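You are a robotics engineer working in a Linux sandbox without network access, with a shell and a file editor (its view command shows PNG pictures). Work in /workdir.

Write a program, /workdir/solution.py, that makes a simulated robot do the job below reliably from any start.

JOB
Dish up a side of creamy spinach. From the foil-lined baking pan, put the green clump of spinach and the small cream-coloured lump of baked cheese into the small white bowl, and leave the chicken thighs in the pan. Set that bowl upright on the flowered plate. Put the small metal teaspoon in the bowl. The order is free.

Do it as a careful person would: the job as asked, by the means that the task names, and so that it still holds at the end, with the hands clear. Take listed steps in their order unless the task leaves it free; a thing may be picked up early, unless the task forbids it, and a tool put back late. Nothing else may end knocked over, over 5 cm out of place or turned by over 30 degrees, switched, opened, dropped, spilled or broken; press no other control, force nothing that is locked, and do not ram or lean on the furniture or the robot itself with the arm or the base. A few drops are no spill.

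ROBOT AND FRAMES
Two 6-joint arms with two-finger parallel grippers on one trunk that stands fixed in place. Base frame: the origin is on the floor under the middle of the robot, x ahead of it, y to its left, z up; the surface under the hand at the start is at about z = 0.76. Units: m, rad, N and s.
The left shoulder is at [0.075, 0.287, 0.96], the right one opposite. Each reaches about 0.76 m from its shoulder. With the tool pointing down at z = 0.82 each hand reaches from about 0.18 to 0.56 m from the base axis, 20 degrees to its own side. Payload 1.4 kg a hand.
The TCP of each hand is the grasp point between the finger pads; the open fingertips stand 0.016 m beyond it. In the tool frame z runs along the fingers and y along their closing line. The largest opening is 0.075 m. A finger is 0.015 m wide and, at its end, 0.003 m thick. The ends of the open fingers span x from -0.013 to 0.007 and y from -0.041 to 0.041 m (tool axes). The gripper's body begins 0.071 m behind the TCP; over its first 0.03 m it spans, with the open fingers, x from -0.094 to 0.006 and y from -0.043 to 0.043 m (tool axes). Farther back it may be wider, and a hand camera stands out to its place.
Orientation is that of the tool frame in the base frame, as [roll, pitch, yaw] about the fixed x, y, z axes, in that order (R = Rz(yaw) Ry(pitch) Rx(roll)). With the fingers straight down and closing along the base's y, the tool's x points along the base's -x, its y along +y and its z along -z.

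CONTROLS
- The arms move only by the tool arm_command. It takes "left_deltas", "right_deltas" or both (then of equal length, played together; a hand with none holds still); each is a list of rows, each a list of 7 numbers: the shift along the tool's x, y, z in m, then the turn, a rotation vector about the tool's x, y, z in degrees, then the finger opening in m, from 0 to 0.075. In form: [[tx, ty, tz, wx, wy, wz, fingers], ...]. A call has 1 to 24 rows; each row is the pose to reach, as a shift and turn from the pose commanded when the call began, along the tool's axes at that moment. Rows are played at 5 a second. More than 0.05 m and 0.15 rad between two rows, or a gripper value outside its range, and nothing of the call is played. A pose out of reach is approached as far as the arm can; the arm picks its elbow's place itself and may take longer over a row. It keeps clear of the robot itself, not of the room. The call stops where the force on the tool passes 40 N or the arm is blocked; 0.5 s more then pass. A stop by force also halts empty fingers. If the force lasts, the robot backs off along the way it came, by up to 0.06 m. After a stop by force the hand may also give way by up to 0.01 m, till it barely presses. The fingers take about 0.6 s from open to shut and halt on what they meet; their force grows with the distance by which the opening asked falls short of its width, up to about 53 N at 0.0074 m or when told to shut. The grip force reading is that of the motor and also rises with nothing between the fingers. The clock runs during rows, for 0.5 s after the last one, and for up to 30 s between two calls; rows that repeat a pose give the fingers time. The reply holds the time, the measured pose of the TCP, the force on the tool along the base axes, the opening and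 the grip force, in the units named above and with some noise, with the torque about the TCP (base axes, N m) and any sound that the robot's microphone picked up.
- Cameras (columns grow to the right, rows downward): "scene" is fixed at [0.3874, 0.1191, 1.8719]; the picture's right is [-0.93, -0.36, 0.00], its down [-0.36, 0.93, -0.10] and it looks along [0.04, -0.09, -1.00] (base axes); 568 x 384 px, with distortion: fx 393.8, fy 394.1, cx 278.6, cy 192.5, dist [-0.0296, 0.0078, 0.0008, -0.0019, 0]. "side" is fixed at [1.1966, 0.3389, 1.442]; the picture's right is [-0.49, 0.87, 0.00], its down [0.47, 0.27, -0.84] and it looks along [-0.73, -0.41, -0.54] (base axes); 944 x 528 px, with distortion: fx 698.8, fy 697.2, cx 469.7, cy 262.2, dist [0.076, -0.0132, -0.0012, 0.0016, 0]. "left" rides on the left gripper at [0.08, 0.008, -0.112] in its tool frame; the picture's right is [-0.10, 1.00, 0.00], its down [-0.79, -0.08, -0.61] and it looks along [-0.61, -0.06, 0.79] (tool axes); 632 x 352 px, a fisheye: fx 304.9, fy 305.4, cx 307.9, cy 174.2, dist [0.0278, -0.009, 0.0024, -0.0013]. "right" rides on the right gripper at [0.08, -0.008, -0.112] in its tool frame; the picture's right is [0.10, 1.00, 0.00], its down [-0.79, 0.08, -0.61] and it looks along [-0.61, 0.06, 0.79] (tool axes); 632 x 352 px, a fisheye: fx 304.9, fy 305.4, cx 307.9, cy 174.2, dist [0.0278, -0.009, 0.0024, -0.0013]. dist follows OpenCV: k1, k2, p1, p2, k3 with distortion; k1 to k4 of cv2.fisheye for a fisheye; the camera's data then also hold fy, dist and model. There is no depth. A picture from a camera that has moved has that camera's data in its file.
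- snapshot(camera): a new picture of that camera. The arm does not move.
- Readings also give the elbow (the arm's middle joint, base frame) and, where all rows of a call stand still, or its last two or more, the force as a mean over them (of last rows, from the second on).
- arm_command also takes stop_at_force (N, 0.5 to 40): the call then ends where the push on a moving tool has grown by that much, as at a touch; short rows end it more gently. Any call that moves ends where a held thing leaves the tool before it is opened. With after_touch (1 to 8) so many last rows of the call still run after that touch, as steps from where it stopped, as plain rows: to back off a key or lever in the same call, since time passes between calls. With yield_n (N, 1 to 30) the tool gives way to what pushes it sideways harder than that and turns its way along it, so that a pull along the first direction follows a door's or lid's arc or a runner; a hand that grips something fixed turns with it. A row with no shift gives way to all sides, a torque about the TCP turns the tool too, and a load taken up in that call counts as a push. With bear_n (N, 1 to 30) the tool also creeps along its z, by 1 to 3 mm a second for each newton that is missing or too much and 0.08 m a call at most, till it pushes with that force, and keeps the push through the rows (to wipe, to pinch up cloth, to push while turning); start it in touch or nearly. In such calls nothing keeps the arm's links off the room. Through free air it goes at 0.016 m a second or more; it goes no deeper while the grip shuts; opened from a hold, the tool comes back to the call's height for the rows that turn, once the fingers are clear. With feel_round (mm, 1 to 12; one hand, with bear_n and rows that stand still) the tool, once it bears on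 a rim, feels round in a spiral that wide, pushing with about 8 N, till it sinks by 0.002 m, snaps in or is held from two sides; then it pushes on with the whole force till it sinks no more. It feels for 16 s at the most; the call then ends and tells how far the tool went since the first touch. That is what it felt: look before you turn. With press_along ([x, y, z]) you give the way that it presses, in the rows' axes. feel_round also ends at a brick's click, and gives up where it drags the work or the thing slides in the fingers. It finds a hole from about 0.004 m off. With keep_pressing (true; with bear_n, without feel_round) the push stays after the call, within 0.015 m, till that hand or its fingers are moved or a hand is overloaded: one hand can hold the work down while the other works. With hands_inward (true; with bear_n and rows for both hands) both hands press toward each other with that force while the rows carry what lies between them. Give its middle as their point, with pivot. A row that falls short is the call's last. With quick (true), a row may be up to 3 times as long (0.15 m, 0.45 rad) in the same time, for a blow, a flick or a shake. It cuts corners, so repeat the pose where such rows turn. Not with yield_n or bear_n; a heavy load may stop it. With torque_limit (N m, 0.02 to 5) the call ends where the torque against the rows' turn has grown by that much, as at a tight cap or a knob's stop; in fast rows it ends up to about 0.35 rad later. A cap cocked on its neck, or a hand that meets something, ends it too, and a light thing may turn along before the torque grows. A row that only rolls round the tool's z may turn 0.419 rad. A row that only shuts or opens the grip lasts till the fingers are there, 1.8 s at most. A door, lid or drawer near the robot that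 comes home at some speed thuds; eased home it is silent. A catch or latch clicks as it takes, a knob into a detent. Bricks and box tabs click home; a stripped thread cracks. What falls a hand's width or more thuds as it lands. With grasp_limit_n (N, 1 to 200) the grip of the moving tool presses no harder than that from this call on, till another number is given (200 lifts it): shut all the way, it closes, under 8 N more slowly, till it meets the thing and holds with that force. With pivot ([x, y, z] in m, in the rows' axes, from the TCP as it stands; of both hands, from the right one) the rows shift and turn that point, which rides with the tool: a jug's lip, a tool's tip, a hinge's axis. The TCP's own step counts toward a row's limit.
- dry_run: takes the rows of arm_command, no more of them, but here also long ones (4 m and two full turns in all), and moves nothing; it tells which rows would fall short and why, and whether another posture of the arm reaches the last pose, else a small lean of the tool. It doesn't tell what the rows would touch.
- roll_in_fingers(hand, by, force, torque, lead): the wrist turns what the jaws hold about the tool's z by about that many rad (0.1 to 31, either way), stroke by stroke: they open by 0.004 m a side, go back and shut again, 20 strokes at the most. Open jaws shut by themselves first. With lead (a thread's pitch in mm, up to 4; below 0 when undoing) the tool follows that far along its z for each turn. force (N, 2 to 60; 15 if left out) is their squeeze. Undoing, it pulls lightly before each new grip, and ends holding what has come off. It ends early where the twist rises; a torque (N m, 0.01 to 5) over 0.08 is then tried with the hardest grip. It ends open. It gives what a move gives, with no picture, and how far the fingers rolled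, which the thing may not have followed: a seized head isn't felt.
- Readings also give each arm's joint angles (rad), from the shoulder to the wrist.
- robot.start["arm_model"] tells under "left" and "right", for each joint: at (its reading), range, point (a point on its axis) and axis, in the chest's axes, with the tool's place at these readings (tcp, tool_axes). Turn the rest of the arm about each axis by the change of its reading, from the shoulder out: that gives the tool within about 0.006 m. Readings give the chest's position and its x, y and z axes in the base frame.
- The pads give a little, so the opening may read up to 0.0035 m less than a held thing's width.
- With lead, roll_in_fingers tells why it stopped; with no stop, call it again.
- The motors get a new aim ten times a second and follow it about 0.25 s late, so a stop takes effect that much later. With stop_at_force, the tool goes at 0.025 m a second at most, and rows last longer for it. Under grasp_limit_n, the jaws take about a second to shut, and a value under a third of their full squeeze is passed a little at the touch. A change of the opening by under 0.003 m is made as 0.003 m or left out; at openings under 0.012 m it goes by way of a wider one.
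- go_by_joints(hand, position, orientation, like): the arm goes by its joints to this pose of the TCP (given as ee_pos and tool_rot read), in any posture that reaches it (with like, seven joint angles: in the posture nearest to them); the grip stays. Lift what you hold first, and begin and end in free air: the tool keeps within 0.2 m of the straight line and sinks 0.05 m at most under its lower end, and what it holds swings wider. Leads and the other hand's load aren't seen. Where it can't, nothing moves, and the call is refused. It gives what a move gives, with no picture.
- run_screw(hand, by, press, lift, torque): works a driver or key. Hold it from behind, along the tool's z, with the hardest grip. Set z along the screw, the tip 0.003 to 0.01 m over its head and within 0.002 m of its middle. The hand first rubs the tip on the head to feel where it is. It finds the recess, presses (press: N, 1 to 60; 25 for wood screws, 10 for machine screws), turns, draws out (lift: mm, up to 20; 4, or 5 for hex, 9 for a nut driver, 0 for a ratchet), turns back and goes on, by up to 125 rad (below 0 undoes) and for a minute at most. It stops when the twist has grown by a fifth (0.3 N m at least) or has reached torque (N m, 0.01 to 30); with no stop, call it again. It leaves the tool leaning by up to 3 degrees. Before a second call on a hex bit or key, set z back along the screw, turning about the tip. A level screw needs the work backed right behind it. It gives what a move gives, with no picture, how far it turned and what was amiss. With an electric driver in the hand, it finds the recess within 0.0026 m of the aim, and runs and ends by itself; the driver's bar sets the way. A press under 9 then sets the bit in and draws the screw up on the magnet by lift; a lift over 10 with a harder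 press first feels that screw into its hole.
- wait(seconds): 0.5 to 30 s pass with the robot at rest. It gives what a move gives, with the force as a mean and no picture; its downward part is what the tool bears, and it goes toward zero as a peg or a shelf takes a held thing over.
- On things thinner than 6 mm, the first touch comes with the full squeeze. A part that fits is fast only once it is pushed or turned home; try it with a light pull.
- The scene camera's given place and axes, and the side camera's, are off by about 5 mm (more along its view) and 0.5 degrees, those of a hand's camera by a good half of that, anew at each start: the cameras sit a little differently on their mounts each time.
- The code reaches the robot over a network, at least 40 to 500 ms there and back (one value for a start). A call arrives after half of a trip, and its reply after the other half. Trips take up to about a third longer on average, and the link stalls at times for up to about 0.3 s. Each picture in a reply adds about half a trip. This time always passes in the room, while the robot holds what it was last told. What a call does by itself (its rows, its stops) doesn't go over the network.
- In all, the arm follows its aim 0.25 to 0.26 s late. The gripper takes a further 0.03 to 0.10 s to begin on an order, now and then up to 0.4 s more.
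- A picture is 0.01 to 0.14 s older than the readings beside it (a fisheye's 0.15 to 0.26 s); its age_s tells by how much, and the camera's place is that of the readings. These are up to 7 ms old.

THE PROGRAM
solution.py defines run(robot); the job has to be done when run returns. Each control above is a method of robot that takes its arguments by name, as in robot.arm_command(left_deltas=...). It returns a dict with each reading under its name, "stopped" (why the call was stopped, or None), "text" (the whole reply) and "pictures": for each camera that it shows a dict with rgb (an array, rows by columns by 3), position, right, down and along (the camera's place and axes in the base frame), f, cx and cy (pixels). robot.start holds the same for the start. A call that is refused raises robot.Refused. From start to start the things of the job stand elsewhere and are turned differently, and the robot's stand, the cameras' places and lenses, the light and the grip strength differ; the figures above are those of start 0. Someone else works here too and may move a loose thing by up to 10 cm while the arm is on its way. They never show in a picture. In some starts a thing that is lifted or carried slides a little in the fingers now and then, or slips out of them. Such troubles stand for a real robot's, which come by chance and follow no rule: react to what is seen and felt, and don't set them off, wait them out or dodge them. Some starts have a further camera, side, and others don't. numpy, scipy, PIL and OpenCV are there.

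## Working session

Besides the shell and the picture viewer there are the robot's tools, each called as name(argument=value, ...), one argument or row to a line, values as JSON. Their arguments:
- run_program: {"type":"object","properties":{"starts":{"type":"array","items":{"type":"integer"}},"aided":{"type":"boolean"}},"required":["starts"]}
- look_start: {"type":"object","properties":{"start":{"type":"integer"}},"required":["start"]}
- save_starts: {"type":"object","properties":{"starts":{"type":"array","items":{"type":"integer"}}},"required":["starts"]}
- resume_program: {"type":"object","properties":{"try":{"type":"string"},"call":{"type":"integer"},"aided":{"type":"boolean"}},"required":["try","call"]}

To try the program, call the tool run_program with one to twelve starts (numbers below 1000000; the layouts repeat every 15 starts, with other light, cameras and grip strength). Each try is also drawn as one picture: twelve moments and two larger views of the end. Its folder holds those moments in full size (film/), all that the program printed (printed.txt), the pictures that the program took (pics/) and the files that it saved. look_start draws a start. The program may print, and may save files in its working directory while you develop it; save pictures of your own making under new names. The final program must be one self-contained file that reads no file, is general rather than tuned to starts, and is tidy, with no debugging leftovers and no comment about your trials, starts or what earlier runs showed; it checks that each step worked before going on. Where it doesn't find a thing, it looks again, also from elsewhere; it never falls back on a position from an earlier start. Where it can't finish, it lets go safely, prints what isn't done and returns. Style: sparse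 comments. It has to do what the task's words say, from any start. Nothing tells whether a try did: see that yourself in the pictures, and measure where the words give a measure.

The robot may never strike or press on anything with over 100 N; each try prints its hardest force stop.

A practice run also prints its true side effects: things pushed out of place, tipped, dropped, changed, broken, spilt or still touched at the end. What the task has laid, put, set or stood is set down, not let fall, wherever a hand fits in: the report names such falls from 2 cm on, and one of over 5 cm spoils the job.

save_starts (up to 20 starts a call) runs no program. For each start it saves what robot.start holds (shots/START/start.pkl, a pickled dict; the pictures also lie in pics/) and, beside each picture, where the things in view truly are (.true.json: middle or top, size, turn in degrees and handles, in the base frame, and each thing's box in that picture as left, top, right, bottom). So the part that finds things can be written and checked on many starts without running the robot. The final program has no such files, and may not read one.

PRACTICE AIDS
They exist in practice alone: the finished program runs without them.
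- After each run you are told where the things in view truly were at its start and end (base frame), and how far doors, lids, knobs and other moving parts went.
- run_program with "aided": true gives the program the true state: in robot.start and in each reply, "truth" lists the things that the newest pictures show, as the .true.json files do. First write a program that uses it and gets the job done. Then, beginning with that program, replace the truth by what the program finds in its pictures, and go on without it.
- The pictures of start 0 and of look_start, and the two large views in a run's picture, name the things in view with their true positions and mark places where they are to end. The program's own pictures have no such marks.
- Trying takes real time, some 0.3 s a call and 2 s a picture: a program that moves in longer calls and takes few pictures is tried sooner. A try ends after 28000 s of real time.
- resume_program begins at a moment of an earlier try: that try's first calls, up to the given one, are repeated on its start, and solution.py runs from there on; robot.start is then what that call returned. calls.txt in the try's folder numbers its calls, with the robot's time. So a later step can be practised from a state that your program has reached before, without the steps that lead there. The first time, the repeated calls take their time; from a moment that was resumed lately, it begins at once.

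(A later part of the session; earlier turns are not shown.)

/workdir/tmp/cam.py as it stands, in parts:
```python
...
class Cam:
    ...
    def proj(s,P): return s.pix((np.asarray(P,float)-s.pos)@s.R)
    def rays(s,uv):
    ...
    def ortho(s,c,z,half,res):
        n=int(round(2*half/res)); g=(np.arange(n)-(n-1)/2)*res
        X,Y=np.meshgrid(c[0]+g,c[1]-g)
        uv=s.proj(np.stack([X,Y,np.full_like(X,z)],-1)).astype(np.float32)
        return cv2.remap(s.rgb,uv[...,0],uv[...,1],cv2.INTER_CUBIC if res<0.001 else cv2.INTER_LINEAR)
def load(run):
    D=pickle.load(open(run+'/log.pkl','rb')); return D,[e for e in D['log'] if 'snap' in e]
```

View /workdir/tmp/v.png

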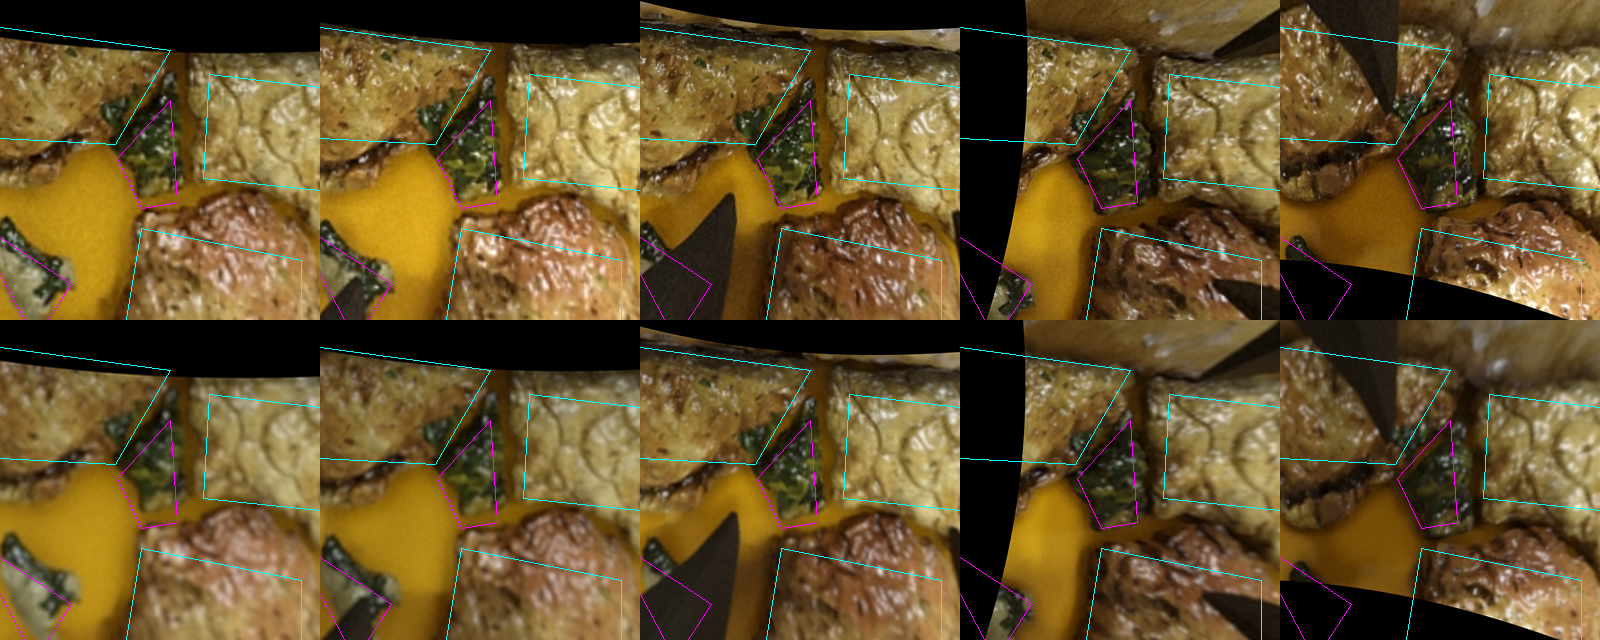

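```bash
cd /workdir; cat > tmp/ba.py <<'E'
import sys; sys.path.insert(0,'tmp')
from cam import *
from scipy.optimize import least_squares
from scipy.sparse import lil_matrix
np.set_printoptions(precision=1,suppress=True,linewidth=150)
def ba(run):
    D,S=load(run)
    T={t['name']:t for t in D['start']['truth']}; c=np.array(T['spinach clump']['centre'])+[0.03,-0.05,0]
    V=[e for e in S[1:28] if e['cam']=='left' and e['tag']=='']
    cams=[Cam(e['snap']['pictures']['left']) for e in V]
    fixed=[Cam(D['start']['pictures'][k]) for k in ('scene','side') if k in D['start']['pictures']]
    allc=cams+fixed
    res=0.0008;half=0.2; sift=cv2.SIFT_create(3000,contrastThreshold=0.015); F=[]
    for C in allc:
        im=C.ortho(c,0.785,half,res); g=cv2.cvtColor(im,cv2.COLOR_RGB2GRAY)
        hsv=cv2.cvtColor(cv2.GaussianBlur(im,(0,0),4),cv2.COLOR_RGB2HSV)
        m=cv2.erode(np.uint8((hsv[...,1]>90)&(hsv[...,2]>35)),np.ones((9,9)))
        kp=sift.detect(g,m)
        for k in kp:k.angle=0
        kp=list({(round(k.pt[0],1),round(k.pt[1],1)):k for k in kp}.values())
        kp,d=sift.compute(g,kp); p=np.array([k.pt for k in kp]); n=im.shape[0]
        P=np.c_[c[0]+(p[:,0]-(n-1)/2)*res,c[1]-(p[:,1]-(n-1)/2)*res,np.full(len(p),0.785)]
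        F.append((P,C.proj(P),d))
    par={}
    def find(a):
        while par.setdefault(a,a)!=a: a=par[a]
        return a
    for i in range(len(allc)):
        for j in range(i):
            Dm=np.linalg.norm(F[i][0][:,None]-F[j][0][None],axis=2)
            dd=np.sqrt(np.maximum(0,(F[i][2]**2).sum(1)[:,None]+(F[j][2]**2).sum(1)[None]-2*F[i][2]@F[j][2].T)); dd[Dm>0.03]=1e4
            o=np.argsort(dd,1)[:,:2]; r=np.arange(len(dd))
            ok=(dd[r,o[:,0]]<0.7*dd[r,o[:,1]])&(dd[r,o[:,0]]<230)&(dd.argmin(0)[o[:,0]]==r)
            for a in r[ok]: par[find((i,a))]=find((j,o[a,0]))
    tr={}
    for k in list(par): tr.setdefault(find(k),[]).append(k)
    tr=[t for t in tr.values() if len(t)>=4 and len({a for a,b in t})==len(t)]
    X=np.array([np.mean([F[a][0][b] for a,b in t],0) for t in tr])
    ci=np.array([a for t in tr for a,b in t]); pi=np.array([k for k,t in enumerate(tr) for _ in t])
    ry=np.array([allc[a].rays(F[a][1][b])[0] for t in tr for a,b in t])
    R0=np.array([C.R for C in allc]);p0=np.array([C.pos for C in allc]);nc=len(allc)
    sig=np.array([[0.05]*3+[0.006]*3]*len(cams)+[[0.006]*3+[0.005]*3]*len(fixed))
    def f(x):
        a=x[:6*nc].reshape(-1,6);P=x[6*nc:].reshape(-1,3)
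        R=Rot.from_rotvec(a[:,:3]).as_matrix()@R0; d=P[pi]-(p0+a[:,3:])[ci]; d/=np.linalg.norm(d,axis=1)[:,None]
        e=(np.einsum('nij,nj->ni',R[ci],ry)-d)*400
        e=e/np.sqrt(1+(e**2).sum(1,keepdims=True)/1.0)**0.75
        return np.r_[e.ravel(),(a/sig).ravel()*0.5]
    sp=lil_matrix((3*len(ci)+6*nc,6*nc+3*len(X)),dtype=int)
    for k in range(len(ci)):
        sp[3*k:3*k+3,6*ci[k]:6*ci[k]+6]=1; sp[3*k:3*k+3,6*nc+3*pi[k]:6*nc+3*pi[k]+3]=1
    for k in range(6*nc): sp[3*len(ci)+k,k]=1
    s=least_squares(f,np.r_[np.zeros(6*nc),X.ravel()],jac_sparsity=sp,x_scale='jac',max_nfev=60,tr_options=dict(atol=1e-10,btol=1e-10))
    a=s.x[:6*nc].reshape(-1,6); P=s.x[6*nc:].reshape(-1,3)
    print(run,len(tr),'med res',np.median(np.abs(s.fun[:3*len(ci)])).round(2),'z pts',np.percentile(P[:,2],[5,50,95])*1e3)
    for k,C in enumerate(allc):
        if k<len(V):
            e=V[k]; tcp=np.array(e['rep']['left_ee_pos']); Rt=Rot.from_euler('xyz',e['rep']['left_tool_rot']).as_matrix()
            dt=Rot.from_rotvec(a[k,:3]).apply(tcp-C.pos)+C.pos+a[k,3:]-tcp
            print(k,(ci==k).sum(),tcp*1e3,'rot',np.degrees(a[k,:3]),'rot tool',np.degrees(Rt.T@a[k,:3]),'tcp err',dt*1e3)
        else: print('fixed',(ci==k).sum(),np.degrees(a[k,:3]),a[k,3:]*1e3)
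for r in sys.argv[1:]: ba(r)
E
time python3 tmp/ba.py runs/003_start0 runs/003_start3 runs/003_start8 | awk 'NR%2==1 || /runs/'
```

```text
runs/003_start0 1011 med res 0.14 z pts [774.1 787.  797.4]
1 460 [536.4 258.6 905.8] rot [-0.1 -0.2 -2.5] rot tool [-0.1 -0.8  2.4] tcp err [ 2.7 -6.5  0.7]
3 386 [494.9 260.  866.4] rot [-0.2  0.  -2.6] rot tool [ 0.1 -0.8  2.4] tcp err [ 2.8 -7.3 -0.5]
5 316 [559.  259.2 833.5] rot [-0.1 -0.  -2.6] rot tool [ 0.1 -0.8  2.5] tcp err [ 3.3 -6.   0.6]
7 345 [516.  258.3 952.9] rot [-0.2 -0.3 -2.6] rot tool [ 0.9 -0.3  2.5] tcp err [ 0.  -1.7  0.5]
9 279 [536.9 206.7 877.3] rot [-0.2 -0.1 -2.5] rot tool [ 0.8 -0.1  2.4] tcp err [2.2 0.4 0.9]
11 331 [557.5 258.1 863.6] rot [-0.1 -0.2 -2.6] rot tool [ 0.8 -0.2  2.4] tcp err [ 1.  -1.1  0.9]
13 59 [491.  196.8 825.2] rot [-0.4 -0.1 -2.6] rot tool [ 1.  -0.1  2.4] tcp err [ 2.9 -0.7 -0.4]
15 351 [537.7 258.6 906.5] rot [-0.3 -0.3 -2.6] rot tool [0.5 0.9 2.5] tcp err [-4.2 -2.   0.3]
17 315 [497.  260.  866.5] rot [-0.4 -0.2 -2.6] rot tool [0.4 1.  2.4] tcp err [-4.  -3.3 -0.4]
19 279 [559.4 260.1 832.3] rot [-0.3 -0.2 -2.6] rot tool [0.4 1.  2.4] tcp err [-3.1 -1.6 -0.1]
fixed 57 [-0.2  0.2  0.8] [-4.1 -1.2  0.3]
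runs/003_start3 909 med res 0.15 z pts [769.4 781.3 791.6]
1 402 [535.8 256.1 906.2] rot [-0.5  0.6 -3.2] rot tool [ 0.7 -1.2  2.9] tcp err [ 2.2 -7.1  0.7]
3 337 [495.4 258.1 865.2] rot [-0.7  0.7 -3.2] rot tool [ 0.8 -1.4  2.9] tcp err [ 2.  -7.6  0.3]
5 300 [558.3 257.3 833.3] rot [-0.5  0.7 -3.2] rot tool [ 0.8 -1.3  2.9] tcp err [ 2.5 -5.9  0.5]
7 280 [516.  258.6 952.7] rot [-0.5 -0.4 -3.2] rot tool [ 1.3 -0.4  3. ] tcp err [ 0.2 -3.4  1.3]
9 249 [537.5 208.9 878.2] rot [-0.6 -0.2 -3. ] rot tool [ 1.4 -0.2  2.8] tcp err [ 1.6 -1.   0.6]
11 300 [556.9 258.9 864. ] rot [-0.5 -0.3 -3.1] rot tool [ 1.3 -0.3  2.9] tcp err [ 0.5 -2.2  1.2]
13 63 [490.  196.6 825.2] rot [-0.9 -0.1 -3. ] rot tool [ 1.6 -0.1  2.7] tcp err [ 1.3 -1.8 -0.1]
15 330 [537.5 259.8 907.3] rot [ 0.  -0.7 -3. ] rot tool [0.9 0.6 2.9] tcp err [-4.2 -3.9  1.4]
17 284 [497.5 260.3 866.5] rot [-0.1 -0.8 -3. ] rot tool [0.9 0.7 2.9] tcp err [-4.5 -4.4  0.9]
19 284 [559.4 259.5 831.6] rot [-0.  -0.7 -2.9] rot tool [0.9 0.7 2.8] tcp err [-3.8 -1.6  1. ]
fixed 68 [-0.3  0.   0.7] [-2.2 -1.3 -4.6]
runs/003_start8 1015 med res 0.14 z pts [777.6 791.5 802. ]
1 421 [584.8 309.3 904.9] rot [0.2 0.4 1.3] rot tool [ 0.3  0.6 -1.2] tcp err [-1.2 -0.1  0.6]
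3 353 [543.9 309.  864.6] rot [0.2 0.5 1.4] rot tool [ 0.4  0.6 -1.3] tcp err [ 0.6  2.7 -1.7]
5 290 [607.5 308.1 833.9] rot [0.2 0.5 1.3] rot tool [ 0.4  0.6 -1.2] tcp err [1.6 1.3 1. ]
7 256 [582.  308.2 947.3] rot [-0.   2.   1.2] rot tool [ 0.3  2.1 -1.2] tcp err [-12.   -1.6 -13. ]
9 23 [565.5 263.5 852.8] rot [-0.6 -3.8  1.3] rot tool [-1.1 -3.7 -1.4] tcp err [13.5  1.5 17.8]
11 102 [603.3 307.5 870.2] rot [0.2 4.2 1.7] rot tool [ 0.8  4.2 -1.6] tcp err [-15.6   2.2 -19.5]
13 35 [519.1 271.2 822. ] rot [-0.2  0.2  1.5] rot tool [-0.1  0.3 -1.5] tcp err [ 3.4  5.6 -1.7]
15 428 [578.4 309.7 907.3] rot [-0.6  0.2  1.4] rot tool [-0.1  0.3 -1.5] tcp err [0.1 0.8 1.3]
17 373 [540.4 323.4 865.4] rot [-0.7  0.3  1.3] rot tool [-0.1  0.5 -1.4] tcp err [2.5 0.1 0.1]
19 372 [600.6 308.4 833.8] rot [-0.7  0.3  1.3] rot tool [-0.1  0.4 -1.4] tcp err [3.2 0.1 2.1]
fixed 28 [-0.1 -0.1 -0.7] [ 3.  -2.6  0.7]
real	2m36.435s
user	4m32.557s
sys	0m11.545s
```

```bash
cd /workdir; cat > tmp/v3.py <<'E'
import sys; sys.path.insert(0,'tmp')
from cam import *
rows=[]
for h in ('left','right'):
    ims=[];M=[]
    for s in range(20):
        st=pickle.load(open(f'shots/{s}/start.pkl','rb'))
        M.append(st['pictures'][h]['rgb'].astype(np.float32))
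    C=Cam(st['pictures'][h]); R=Rot.from_euler('xyz',st[h+'_tool_rot']).as_matrix(); p=np.array(st[h+'_ee_pos'])
    print(h,(C.pos-p)@R, R.T@C.R)
    m=np.median(np.array(M),0)
    im=np.uint8(255*(m/255)**0.6)[...,::-1]
    k=3; im=cv2.resize(im,None,fx=k,fy=k,interpolation=cv2.INTER_CUBIC)
    for x in (-0.013,-0.003,0.007):
        for y in (-0.041,-0.0375,0.0375,0.041):
            uv=C.proj(p+R@[x,y,0.016]); cv2.circle(im,tuple(np.int32((uv+0.5)*k)),2,(0,0,255),-1)
    rows.append(im[100*k:240*k,130*k:500*k])
cv2.imwrite('tmp/v.png',np.vstack(rows))
D,S=load('runs/003_start0')
a=S[8]['snap']['pictures']['side']['rgb'];b=S[34]['snap']['pictures']['side']['rgb'];c=S[38]['snap']['pictures']['side']['rgb']
cv2.imwrite('tmp/v2.png',np.uint8(255*(np.hstack([a[:,450:944],b[:,300:750],c[:,150:650]])[...,::-1]/255)**0.65))
E
python3 tmp/v3.py
```

```text
left [ 0.08020991  0.00796607 -0.11074634] [[-0.09730556 -0.78778682 -0.60821341]
 [ 0.99525355 -0.07615125 -0.06059181]
 [ 0.00141721 -0.61122247  0.79145757]]
right [ 0.08047421 -0.00788572 -0.11099134] [[ 0.09805145 -0.78755952 -0.60838797]
 [ 0.99518084  0.078213    0.05914241]
 [ 0.00100568 -0.61125505  0.79143304]]
```

View /workdir/tmp/v.png

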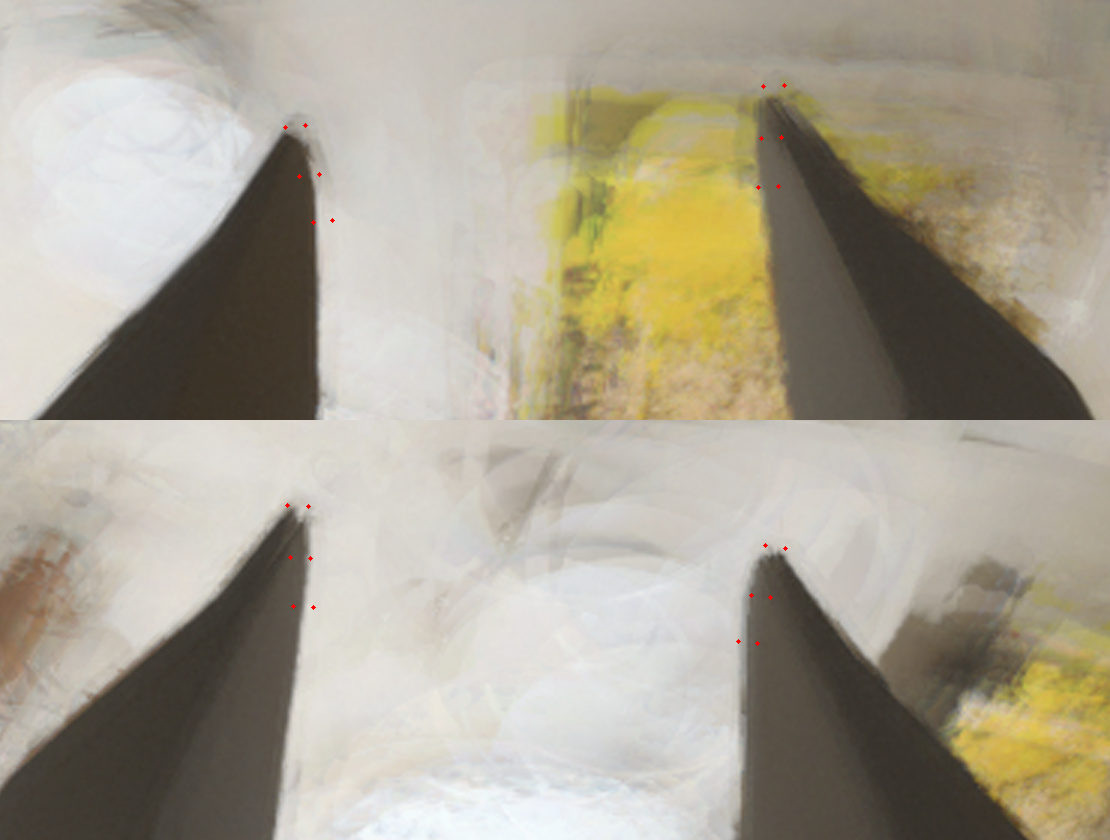

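View /workdir/tmp/v2.png

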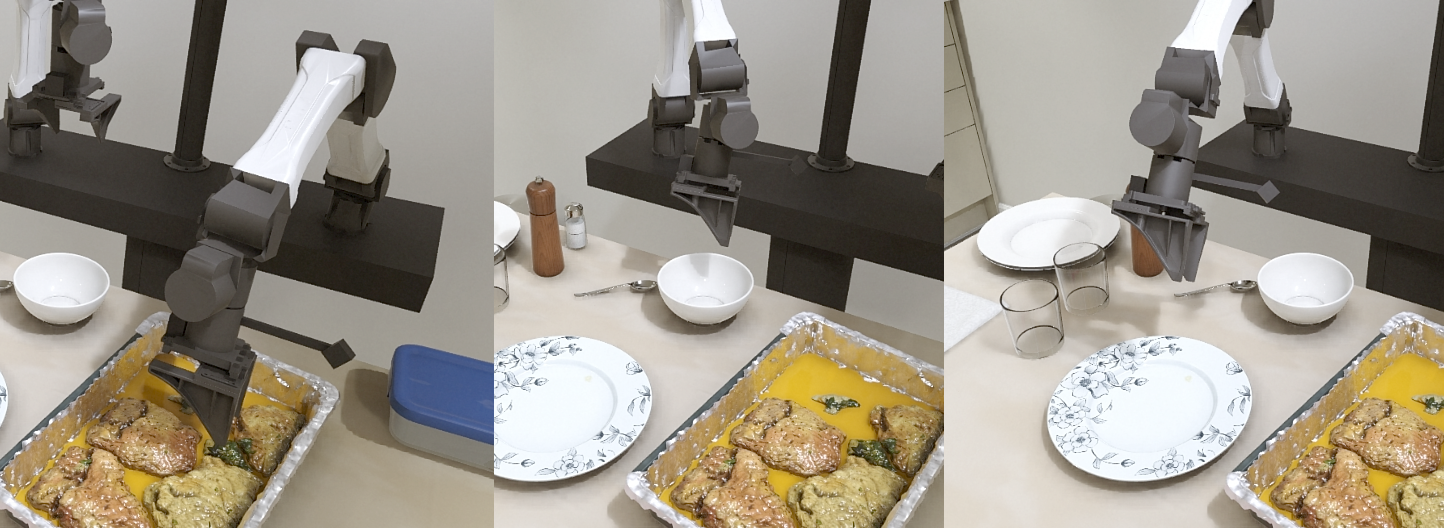

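```bash
cd /workdir; cat > tmp/fr.py <<'E'
import sys; sys.path.insert(0,'tmp')
from cam import *; from kin import *
np.set_printoptions(precision=1,suppress=True,linewidth=150,sign=' ',floatmode='fixed')
D,S=load('runs/002_start0')
K={h:Kin(D['start']['arm_model'][h],np.array(D['start']['chest position'])) for h in('left','right')}
prev={h:K[h].at for h in K}
for e in D['log'][:24]:
    if 'cmd' not in e: continue
    h=e['h'];q=np.array(e['rep'][h+'_joint angles'])[J]
    qc,_=K[h].ik(e['cmd'][0],e['cmd'][1],q)
    p,R=K[h].fk(q)
    print('dq',(qc-prev[h])*1e3,'err',(qc-q)*1e3,'fk',(p-e['rep'][h+'_ee_pos'])*1e3); prev[h]=qc
for run in ('runs/003_start8','runs/003_start3'):
    D,S=load(run)
    for e in D['log']:
        if 'cmd' in e:
            x=[l for l in e['rep']['text'].split('\n') if not l.startswith(('left_','right_','chest','clock','left joints','right joints'))]
            if x: print(e['cmd'][0]*1e3,x,[k for k in e['rep'] if not k.startswith(('left_','right_','chest'))])
D,S=load('runs/003_start0')
def tri(a,b,dy):
    C=Cam(S[6]['snap']['pictures']['left']); e=S[6]['rep']; R=Rot.from_euler('xyz',e['left_tool_rot']).as_matrix(); p=np.array(e['left_ee_pos'])
    o=(C.pos-p)@R; d=C.rays([a,b])@C.R.T@R
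    t=np.linalg.lstsq(np.c_[d[0],-d[1]],[0,dy,0],rcond=None)[0]; print((o+d[0]*t[0])*1e3)
tri((118,272),(166,270),-0.02);tri((514,266),(456,274),0.02);tri((224,144),(265,139),-0.02)
E
python3 tmp/fr.py
```

```text
dq [-445.1  197.4 -189.3  -88.1   19.1 -967.3] err [-4.5 11.6 -8.2 -3.9 -2.7 -1.1] fk [-0.4 -0.2  0.1]
dq [ -72.9  371.3 -168.3 -290.0   11.1 -947.5] err [-3.4  9.9 -2.5 -7.9 -1.6 -2.6] fk [-0.6 -0.3 -0.5]
dq [  -0.0   22.6  120.5 -143.1   -0.0    0.0] err [-3.4  9.4 12.0 -9.0 -3.6 -2.6] fk [ 0.1 -0.1 -0.1]
dq [  0.0  31.8  65.8 -97.7   0.0  -0.0] err [-1.4 13.3  5.9 -5.7 -3.6 -1.6] fk [ 0.0  0.2 -0.1]
dq [  18.6 -192.7  208.2  -14.8    3.2   18.3] err [  4.2 -13.4  15.0  -8.5  -0.5   6.7] fk [ 0.1 -0.5  0.1]
dq [110.5  54.4 -90.9  41.7  18.5 109.1] err [  1.7  15.0 -12.9   7.1   7.0   7.7] fk [-0.3  0.1 -0.2]
dq [ -0.0  38.0  60.0 -98.0  -0.0   0.0] err [  1.7  13.1   9.0 -10.9   7.0   5.7] fk [-0.3  0.2  0.1]
dq [ -2.2  10.8 -18.8   7.9  -0.4  -2.2] err [ 1.5 12.8 -6.7 -3.0  6.7  3.6] fk [ 0.1  0.6  0.2]
dq [ -2.2  10.9 -19.1   8.0  -0.4  -2.1] err [-0.6 13.7 -6.8  4.1  6.3  1.5] fk [ 0.1  0.2  0.4]
dq [ -2.1  11.0 -19.4   8.2  -0.4  -2.1] err [ -1.8  15.7 -12.1   6.3   5.9   1.4] fk [-0.3 -0.1  0.1]
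dq [  2.1 -11.0  19.3  -8.2   0.4   2.1] err [-0.6  4.7  2.2  2.1  6.3  1.5] fk [-0.3 -0.1 -0.0]
dq [  2.2 -10.9  19.1  -8.0   0.4   2.1] err [ 1.5 -6.2  2.3 -3.0  6.7  3.6] fk [-0.2  0.6 -0.4]
dq [  2.2 -10.8  18.8  -7.9   0.4   2.2] err [  1.7 -14.9   2.0  -3.9   7.0   5.7] fk [-0.0  0.2  0.1]
dq [-6.4 -3.7  6.5 -3.1 -1.1 -6.3] err [ -1.7 -13.7   2.5  -3.0   6.0   1.4] fk [ 0.3 -0.1  0.4]
dq [-6.5 -3.6  6.3 -3.1 -1.1 -6.4] err [ -4.2 -15.3   3.9  -4.0   4.9  -4.0] fk [-0.1  0.3  0.3]
dq [-6.5 -3.6  6.2 -3.0 -1.1 -6.4] err [ -3.7 -15.8   3.1  -4.0   3.8  -4.4] fk [ 0.2  0.1 -0.5]
dq [ 6.5  3.6 -6.2  3.0  1.1  6.4] err [  0.8 -12.3  -3.1  -1.0   4.9   2.0] fk [-0.0  0.1 -0.4]
dq [ 6.5  3.6 -6.3  3.0  1.1  6.4] err [ 4.3 -8.7 -7.5  2.0  6.0  6.4] fk [ 0.0 -0.0 -0.1]
dq [ 6.4  3.7 -6.5  3.1  1.1  6.3] err [ 4.7 -4.9 -4.0  2.1  7.0  7.7] fk [ 0.0 -0.3 -0.4]
dq [-0.0 -4.3 -5.3  9.5 -0.0 -0.0] err [ 4.7 -7.2 -9.2  4.7  7.0  7.7] fk [-0.2  0.2  0.4]
dq [ 0.0 -4.2 -5.4  9.6  0.0 -0.0] err [  3.7 -11.4  -7.7   5.3   7.0   5.7] fk [ 0.0  0.1 -0.0]
dq [-0.0 -4.1 -5.6  9.7 -0.0 -0.0] err [  3.7 -13.4 -11.3   3.9   7.0   5.7] fk [-0.2  0.2 -0.1]
dq [-0.0  4.1  5.6 -9.7 -0.0  0.0] err [ 3.7 -9.4 -5.7 -5.7  7.0  5.7] fk [-0.2  0.3 -0.1]
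dq [ 0.0  4.2  5.4 -9.6  0.0  0.0] err [ 3.7 -5.2 -0.2 -8.3  7.0  5.7] fk [-0.2  0.4  0.1]
[ 566.0  309.0  950.0] ['left hand out of reach, approached as far as the arm can: row 11 (row 11: joint 4 at its end (1 is at the shoulder); short by 0.002 m and 0.122 rad)'] ['stopped', 'text', 'clock', 'left hand out of reach, approached as far as the arm can', "left joints allow a turn about the tool's z of", 'truth', 'pictures']
[ 606.0  309.0  860.0] ["left hand out of reach, approached as far as the arm can: row 3 (row 3: the arm can't take that pose from this posture; short by 0.006 m and 0.0 rad)"] ['stopped', 'text', 'clock', 'left hand out of reach, approached as far as the arm can', "left joints allow a turn about the tool's z of", 'truth', 'pictures']
[ 464.0 -179.0  970.0] ['right hand out of reach, approached as far as the arm can: row 11 (row 11: joint 4 at its end (1 is at the shoulder); short by 0.012 m and 0.105 rad)'] ['stopped', 'text', 'clock', 'right hand out of reach, approached as far as the arm can', "right joints allow a turn about the tool's z of", 'truth', 'pictures']
[  7.3 -64.0 -61.8]
[  6.5  62.7 -67.4]
[  9.9 -39.0   9.0]
```

```bash
cd /workdir; cat > tmp/v4.py <<'E'
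import sys; sys.path.insert(0,'tmp')
from cam import *
rows=[]
for run in ('runs/003_start0','runs/003_start8'):
    D,S=load(run)
    T={t['name']:t for t in D['start']['truth']}
    ims=[]
    for i,n,z,half in ((29,'small bowl',0.828,0.12),(35,'small bowl',0.828,0.12),(36,'flowered plate',0.783,0.2),(39,'teaspoon',0.767,0.12),(40,'teaspoon',0.767,0.12)):
        e=S[i]; C=Cam(e['snap']['pictures'][e['cam']])
        ims.append(C.ortho(T[n]['centre'],z,half,half/150)[...,::-1])
    rows.append(np.hstack(ims))
cv2.imwrite('tmp/v.png',np.vstack(rows))
E
python3 tmp/v4.py
```

```text
(no output)
```

View /workdir/tmp/v.png

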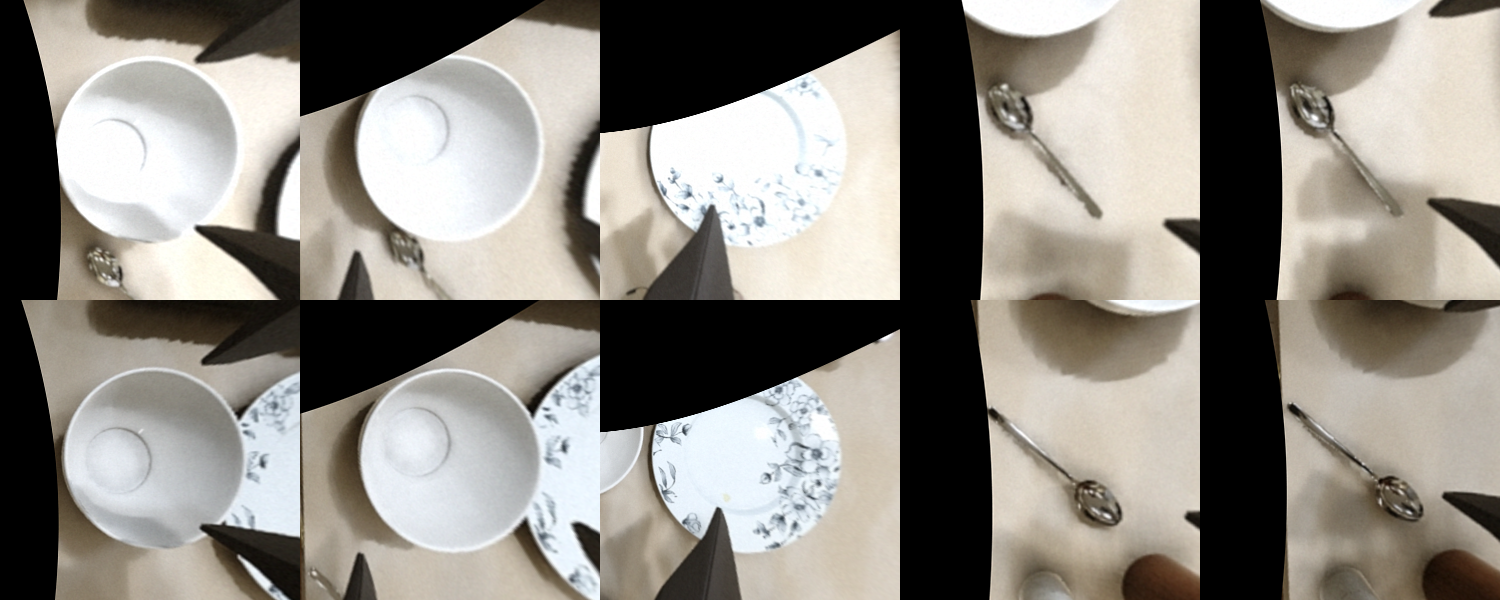

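```bash
cd /workdir; cat > dev/10_core.py <<'E'
"""Dish up the spinach: food and teaspoon into the small bowl, the bowl onto the flowered plate."""
import cv2
import numpy as np
from scipy import ndimage
from scipy.spatial.transform import Rotation

TABLE = 0.76
TIP = 0.016
BOWL_R, BOWL_H, BOWL_FLOOR = 0.074, 0.067, 0.011
PLATE_R, PLATE_H, PLATE_FLOOR = 0.134, 0.022, 0.009
UP = np.array([0.0, 0.0, 1.0])
JOINTS = [0, 1, 3, 4, 5, 6]
# How far each joint trails its command through friction (rad).
DRAG = np.array([3.5, 12.5, 9.0, 5.5, 5.0, 5.0]) * 1e-3


class Setback(Exception):
    """A step did not work; look again and retry."""


def unit(angle):
    return np.array([np.cos(angle), np.sin(angle)])


def bearing(v):
    return np.arctan2(v[1], v[0])


def wrap(angle):
    return (angle + np.pi) % (2 * np.pi) - np.pi


def at(xy, z):
    return np.array([xy[0], xy[1], z], float)


def turn(rotvec):
    return Rotation.from_rotvec(rotvec).as_matrix()


def rotvec(R):
    return Rotation.from_matrix(R).as_rotvec()


def tool_axes(heading, tilt=0.0, toward=0.0):
    """Fingers down with the tool's x along heading, then pointed by tilt toward a bearing."""
    x = at(unit(heading), 0)
    return turn(at(unit(toward - np.pi / 2), 0) * tilt) @ np.c_[x, np.cross(-UP, x), -UP]


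class Arm:
    def __init__(self, robot, name):
        self.robot, self.name, self.reply = robot, name, robot.start
        model = robot.start["arm_model"][name]
        chest = np.array(robot.start["chest position"])
        self.q0 = np.array(model["at"])[JOINTS]
        self.range = np.array(model["range"])[JOINTS]
        self.points = np.array(model["point"])[JOINTS] + chest
        self.axes = np.array(model["axis"])[JOINTS]
        self.axes /= np.linalg.norm(self.axes, axis=1)[:, None]
        self.tcp0 = np.array(model["tcp"]) + chest
        self.R0 = turn(rotvec(np.array(model["tool_axes"]).T))
        self.base = self.points[0, :2]
        self.side = np.sign(self.base[1])
        self.grip = 0.075
        self.command = None

    @property
    def q(self):
        return np.array(self.reply[self.name + "_joint angles"])[JOINTS]

    @property
    def pos(self):
        return np.array(self.reply[self.name + "_ee_pos"])

    @property
    def rot(self):
        return Rotation.from_euler("xyz", self.reply[self.name + "_tool_rot"]).as_matrix()

    @property
    def width(self):
        return self.reply[self.name + "_grip_width"]

    def outward(self, p):
        return bearing(np.asarray(p)[:2] - self.base)

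    def chain(self, q):
        R, t, points, axes = np.eye(3), np.zeros(3), [], []
        for point, axis, step in zip(self.points, self.axes, turn(self.axes * (q - self.q0)[:, None])):
            points.append(R @ point + t)
            axes.append(R @ axis)
            t = t + R @ (point - step @ point)
            R = R @ step
        return R @ self.tcp0 + t, R @ self.R0, np.array(points), np.array(axes)

    def fk(self, q):
        return self.chain(q)[:2]

    def ik(self, p, R, q=None, straight=0.45):
        """Joint angles for a pose, away from the joint ends and a stretched elbow, or None."""
        low, high = self.range[:, 0] + 0.05, self.range[:, 1] - 0.05
        low[2] = straight
        if q is None:
            out = self.outward(p)
            roll = self.side * wrap(bearing(R[:, 0]) - out - np.pi)
            q = np.array([-self.side * out, 0.7, 1.3, 1.0, 1.57, roll])
        q = np.clip(q, low, high)
        for _ in range(30):
            tcp, axes_now, points, axes = self.chain(q)
            error = np.r_[p - tcp, 0.2 * rotvec(R @ axes_now.T)]
            if np.linalg.norm(error) < 1e-4:
                return q
            J = np.vstack([np.cross(axes, tcp - points).T, 0.2 * axes.T])
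            step = J.T @ np.linalg.solve(J @ J.T + 2e-5 * np.eye(6), error)
            new = np.clip(q + step * min(1.0, 0.5 / np.abs(step).max()), low, high)
            if np.abs(new - q).max() < 1e-5:
                break
            q = new
        return None

    def anchor(self):
        """Make the commanded pose a known one: where the hand is now."""
        p, R = self.pos, self.rot
        self.command = self.q
        try:
            self.reply = self.robot.go_by_joints(
                hand=self.name, position=p.tolist(), orientation=self.reply[self.name + "_tool_rot"],
                like=self.reply[self.name + "_joint angles"])
        except self.robot.Refused:
            pass
        self.commanded = p, R

    def play(self, commands, **options):
        """Send joint commands as rows; False where the robot ended them early."""
        if self.command is None:
            self.anchor()
        for first in range(0, len(commands), 24):
            part = commands[first:first + 24]
            p0, R0 = self.commanded
            poses = [self.fk(q) for q in part]
            rows = [[*(R0.T @ (p - p0)), *np.degrees(rotvec(R0.T @ R)), self.grip] for p, R in poses]
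            self.reply = self.robot.arm_command(**{self.name + "_deltas": np.array(rows).tolist()}, **options)
            self.command, self.commanded = part[-1], poses[-1]
            if self.reply["stopped"] or "out of reach" in self.reply["text"]:
                self.command = None
                return False
        return True

    def follow(self, path, rest=2, **options):
        """Lead each joint by its friction along the path, and ease off at the end."""
        steps = np.diff([self.q, *path], axis=0)
        commands = list(np.array(path) + DRAG * np.clip(steps / 0.001, -1, 1))
        if rest:
            commands += [commands[-1]] * (rest - 1) + [path[-1]]
        return self.play(commands, **options)

    def line_path(self, p, R, speed):
        p0, R0, q = self.pos, self.rot, self.q
        spin = rotvec(R @ R0.T)
        n = int(np.ceil(max(np.linalg.norm(p - p0) / (0.2 * speed), np.linalg.norm(spin) / 0.07, 1)))
        path = []
        for s in np.arange(1, n + 1) / n:
            q = self.ik(p0 + s * (p - p0), turn(s * spin) @ R0, q, straight=0.15)
            if q is None:
                raise Setback("the way is out of reach")
            path.append(q)
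        return path

    def line(self, p, R=None, speed=0.08, **options):
        return self.follow(self.line_path(p, self.rot if R is None else R, speed), **options)

    def swing(self, q, speed=0.2):
        """Go by the joints, easing in and out, and never below the lower end."""
        q0, probe = self.q, np.linspace(0, 1, 9)
        poses = [self.fk(q0 + s * (q - q0)) for s in probe]
        length = sum(np.linalg.norm(a[0] - b[0]) for a, b in zip(poses, poses[1:]))
        angle = sum(np.linalg.norm(rotvec(a[1] @ b[1].T)) for a, b in zip(poses, poses[1:]))
        n = int(np.ceil(1.6 * max(length / (0.2 * speed), angle / 0.115, 1)))
        shares = 0.5 - 0.5 * np.cos(np.pi * np.arange(1, n + 1) / n)
        return self.follow([q0 + s * (q - q0) for s in shares])

    def fingers(self, opening, force=None):
        self.grip = float(np.clip(opening, 0, 0.075))
        if self.command is None:
            self.anchor()
        options = {} if force is None else {"grasp_limit_n": force}
        self.play([self.command] * 3, **options)
E
cat > dev/90_log.py <<'E'


import pickle as _pk
np.set_printoptions(precision=4, suppress=True, linewidth=170)
class _Spy:
    def __init__(s, robot):
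        s._r = robot; s.start = robot.start; s.Refused = robot.Refused; s.log = []; s.last = robot.start; s.tag = ''
    def __getattr__(s, n):
        f = getattr(s._r, n)
        def g(**kw):
            r = f(**kw)
            if 'clock' in r: s.last = r
            s.log.append(dict(call=n, kw=kw, rep=r, last={k: v for k, v in s.last.items() if k != 'pictures'}, tag=s.tag))
            if r.get('stopped') or 'out of reach' in r['text']:
                print('   !!', len(s.log), n, r.get('stopped'), [l for l in r['text'].split('\n') if 'out of reach' in l])
            return r
        return g
_run = run
def run(robot):
    spy = _Spy(robot)
    try:
        _run(spy)
    finally:
        _pk.dump(dict(start=robot.start, log=spy.log), open('log.pkl', 'wb'))
E
cat > dev/p3.py <<'E'

rad=np.radians
def truth(robot,name):
    r=robot.snapshot(camera='scene')
    for src in (r['truth'],robot.last.get('truth',[]),robot.start['truth']):
        for t in src:
            if t['name'].startswith(name): return t
def lean(arm,pts,heading,t0=0):
    for t in range(t0,60,2):
        R=tool_axes(heading,rad(t),arm.outward(pts[0]))
        if all(arm.ik(p,R) is not None for p in pts): return R
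    raise Setback('reach')
def rep(arm,tag,p):
    print(tag,'err',np.round((arm.pos-p)*1e3,1),'F',arm.reply[arm.name+'_force'],'w',arm.width,arm.reply[arm.name+'_grasp_force'])
def run(robot):
    L,Rr=Arm(robot,'left'),Arm(robot,'right')
    def park(a):
        a.swing(a.ik(np.array([0.27,0.33*a.side,1.05]),tool_axes(np.pi)))
    park(Rr)
    for name,phi,off,g,k in (('lump',25,(-0.002,0.0),0.055,1),('spinach',12,(-0.004,-0.007),0.042,-1)):
        robot.tag=name
        c=np.array(truth(robot,name)['centre'])[:2]+off
        R=lean(L,[at(c,0.775),at(c,0.87)],rad(phi+90))
        L.grip=g
        L.swing(L.ik(at(c,0.93),R,straight=0.2)); rep(L,'hover',at(c,0.93)); robot.snapshot(camera='left')
        tip=R@np.array([0,0,TIP])
        for z in (0.85,0.81,0.795):
            p=at(c,z)-tip; L.line(p,R); rep(L,'z',p); robot.snapshot(camera='left')
        p=at(c,0.758)-tip; L.line(p,R,speed=0.04); rep(L,'down',p); robot.snapshot(camera='left')
        L.fingers(0,force=3); rep(L,'shut',p); robot.snapshot(camera='left')
        L.fingers(0,force=3); rep(L,'shut',p)
        p=at(c,0.88); L.line(p,R); rep(L,'up',p); robot.snapshot(camera='left')
        b=np.array(truth(robot,'small bowl')['centre'])[:2]
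        hd=L.outward(b)+rad(100); b=b+k*0.012*unit(hd+np.pi/2)+0.005*unit(hd)
        R=lean(L,[at(b,0.79),at(b,0.89)],hd); tip=R@np.array([0,0,TIP])
        L.swing(L.ik(at(b,0.89),R)); rep(L,'over',at(b,0.89)); robot.snapshot(camera='left')
        p=at(b,0.775)-tip; L.line(p,R); rep(L,'in',p); robot.snapshot(camera='left')
        L.fingers(L.width+0.014); robot.snapshot(camera='left')
        L.line(at(b,0.90),R); robot.snapshot(camera='left')
        print(truth(robot,name))
    park(L)
    robot.tag='spoon'
    t=truth(robot,'teaspoon'); yaw=rad(t['yaw']); c=np.array(t['centre'])[:2]-0.005*unit(yaw)
    s=1 if abs(wrap(yaw-Rr.outward(c)-np.pi))<rad(105) else -1
    R=lean(Rr,[at(c,0.775),at(c,0.90)],yaw if s>0 else yaw+np.pi); Rr.grip=0.035
    Rr.swing(Rr.ik(at(c,0.98),R,straight=0.2)); robot.snapshot(camera='right')
    Rr.line(at(c,0.83),R); robot.snapshot(camera='right')
    p=at(c,0.77); Rr.line(p,R,speed=0.04); rep(Rr,'down',p); robot.snapshot(camera='right')
    Rr.fingers(0,force=30); rep(Rr,'shut',p); robot.snapshot(camera='right')
    Rr.line(at(c,0.88),R); rep(Rr,'up',at(c,0.88)); robot.snapshot(camera='right'); print(truth(robot,'teaspoon'))
    b=np.array(truth(robot,'small bowl')['centre'])[:2]
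    head=Rr.outward(b)+rad(100 if s>0 else 90)
    R=tool_axes(head if s>0 else head+np.pi,rad(22),head+np.pi)
    g=b-0.035*unit(head); tip=R@np.array([0,0,TIP])
    Rr.swing(Rr.ik(at(g,0.89),R)); robot.snapshot(camera='right')
    p=at(g,0.806)-tip; Rr.line(p,R,speed=0.04); rep(Rr,'in',p); robot.snapshot(camera='right');print(truth(robot,'teaspoon'))
    Rr.fingers(0.025); robot.snapshot(camera='right')
    Rr.line(at(g,0.92),R); robot.snapshot(camera='right');print(truth(robot,'teaspoon'))
    robot.tag='bowl'
    b=np.array(truth(robot,'small bowl')['centre'])[:2]; pl=np.array(truth(robot,'flowered')['centre'])[:2]
    a=Rr.outward(b); a2=Rr.outward(pl); g=b-0.068*unit(a); g2=pl-0.068*unit(a2)
    R2=lean(Rr,[at(g2,0.82),at(g2,0.86)],a2+np.pi/2,20); R=turn(UP*(a-a2))@R2
    print('tilt',np.degrees(np.arccos(-R[2,2])))
    Rr.grip=0.04
    Rr.swing(Rr.ik(at(g,0.93),R)); robot.snapshot(camera='right')
    p=at(g,0.815); Rr.line(p-0.05*R[:,2],R); robot.snapshot(camera='right')
    Rr.line(p,R); rep(Rr,'rim',p); robot.snapshot(camera='right')
    Rr.fingers(0,force=30); rep(Rr,'shut',p); robot.snapshot(camera='right');print(truth(robot,'small bowl'))
    p=at(g,0.865); Rr.line(p,R,speed=0.05); rep(Rr,'up',p); robot.snapshot(camera='right'); print(truth(robot,'small bowl'))
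    if 'side' in robot.start['pictures']: robot.snapshot(camera='side')
    p=at(g2,0.865); Rr.line(p,R2); rep(Rr,'over',p); robot.snapshot(camera='right'); print(truth(robot,'small bowl'))
    for z in (0.845,0.835,0.825,0.815):
        p=at(g2,z); Rr.line(p,R2,speed=0.04); rep(Rr,'set',p); t=truth(robot,'small bowl'); print(t['centre'],t['tilt'],t['foot_top_z'])
    robot.snapshot(camera='right')
    Rr.fingers(0.04); robot.snapshot(camera='right')
    Rr.line(Rr.pos-0.07*R2[:,2],R2); robot.snapshot(camera='right')
    park(Rr); print(truth(robot,'small bowl'))
E
cat dev/10_core.py dev/p3.py dev/90_log.py > solution.py; cat > tmp/t.py <<'E'
import pickle,sys,time; sys.path.insert(0,'.')
from solution import *
class R: start=pickle.load(open('shots/0/start.pkl','rb'))
for h in('left','right'):
    a=Arm(R,h); t=time.time()
    print(a.ik(np.array([0.27,0.33*a.side,1.05]),tool_axes(np.pi)),a.ik(np.array([0.45,0.1*a.side,0.8]),tool_axes(1.7*a.side)),a.ik(np.array([0.45,0.1*a.side,0.8]),tool_axes(-2.3*a.side)),time.time()-t)
E
python3 tmp/t.py
```

```text
None [ 0.5517  0.9     1.2495  0.992   1.5708 -0.8899] [0.3793 0.8463 1.3493 0.9459 1.5708 1.2209] 0.006052494049072266
None [ 0.5519  0.9003  1.2492  0.9921  1.5709 -0.8898] [0.3794 0.846  1.35   0.9456 1.5709 1.2209] 0.0044403076171875
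```

run_program(
  starts=[0],
  aided=true,
)

```text
start 0: the program crashed; ended at 0 s after 0 calls; force stops 0; side effects: none; picture: runs/004_start0/film.png
truly, at the start (base frame, m): lump of baked cheese with spinach middle [0.491, 0.197, 0.769]; small bowl middle [0.39, -0.05, 0.794], turned 90.0 degrees; spinach clump middle [0.556, 0.259, 0.772]; flowered plate middle [0.683, -0.128, 0.771], turned 10.0 degrees; teaspoon middle [0.41, -0.205, 0.767], turned 129.0 degrees; salt shaker middle [0.32, -0.35, 0.804], turned 90.0 degrees; pepper mill middle [0.41, -0.345, 0.85], turned 90.0 degrees; baked chicken thigh middle [0.5, 0.295, 0.776]; baked chicken thigh middle [0.582, 0.171, 0.776]; foil-lined baking pan middle [0.598, 0.201, 0.788], turned -10.0 degrees
truly, at the end (base frame, m): lump of baked cheese with spinach middle [0.491, 0.197, 0.769]; small bowl middle [0.39, -0.05, 0.794], turned 90.0 degrees; spinach clump middle [0.556, 0.259, 0.772]; flowered plate middle [0.683, -0.128, 0.771], turned 10.0 degrees; teaspoon middle [0.41, -0.205, 0.767], turned 129.0 degrees; salt shaker middle [0.32, -0.35, 0.804], turned 90.0 degrees; pepper mill middle [0.41, -0.345, 0.85], turned 90.0 degrees; baked chicken thigh middle [0.5, 0.295, 0.776]; baked chicken thigh middle [0.582, 0.171, 0.776]; foil-lined baking pan middle [0.598, 0.201, 0.788], turned -10.0 degrees
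Traceback (most recent call last):
  File "solution.py", line 286, in run
    _run(spy)
    ~~~~^^^^^
  File "solution.py", line 206, in run
    park(Rr)
    ~~~~^^^^
  File "solution.py", line 205, in park
    a.swing(a.ik(np.array([0.27,0.33*a.side,1.05]),tool_axes(np.pi)))
    ~~~~~~~^^^^^^^^^^^^^^^^^^^^^^^^^^^^^^^^^^^^^^^^^^^^^^^^^^^^^^^^^^
  File "solution.py", line 175, in swing
    poses = [self.fk(q0 + s * (q - q0)) for s in probe]
                               ~~^~~~
TypeError: unsupported operand type(s) for -: 'NoneType' and 'float'
```

```bash
cd /workdir; python3 - <<'E'
s=open('dev/p3.py').read()
s=s.replace("a.swing(a.ik(np.array([0.27,0.33*a.side,1.05]),tool_axes(np.pi)))","a.swing(np.array([-0.65,0.1,1.55,1.35,1.57,0.0]))")
s=s.replace("Rr.swing(Rr.ik(at(c,0.98),R,straight=0.2))","Rr.swing(np.array([0.4,0.1,1.55,1.35,1.57,0.0]));Rr.swing(Rr.ik(at(c,0.95),R,straight=0.2))")
s=s.replace("all(arm.ik(p,R) is not None for p in pts)","all(arm.ik(p,R) is not None for p in pts) and arm.ik(pts[-1]+[0,0,0.06],R,straight=0.2) is not None")
open('dev/p3.py','w').write(s)
E
cat dev/10_core.py dev/p3.py dev/90_log.py > solution.py; python3 - <<'E'
import pickle,sys,time; sys.path.insert(0,'.')
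from solution import *
class R: start=pickle.load(open('shots/0/start.pkl','rb'))
for h in('left','right'):
    a=Arm(R,h); print(a.fk(np.array([-0.65,0.1,1.55,1.35,1.57,0.0]))[0])
E
```

```text
[0.2874 0.4728 1.019 ]
[ 0.2874 -0.4728  1.0191]
```

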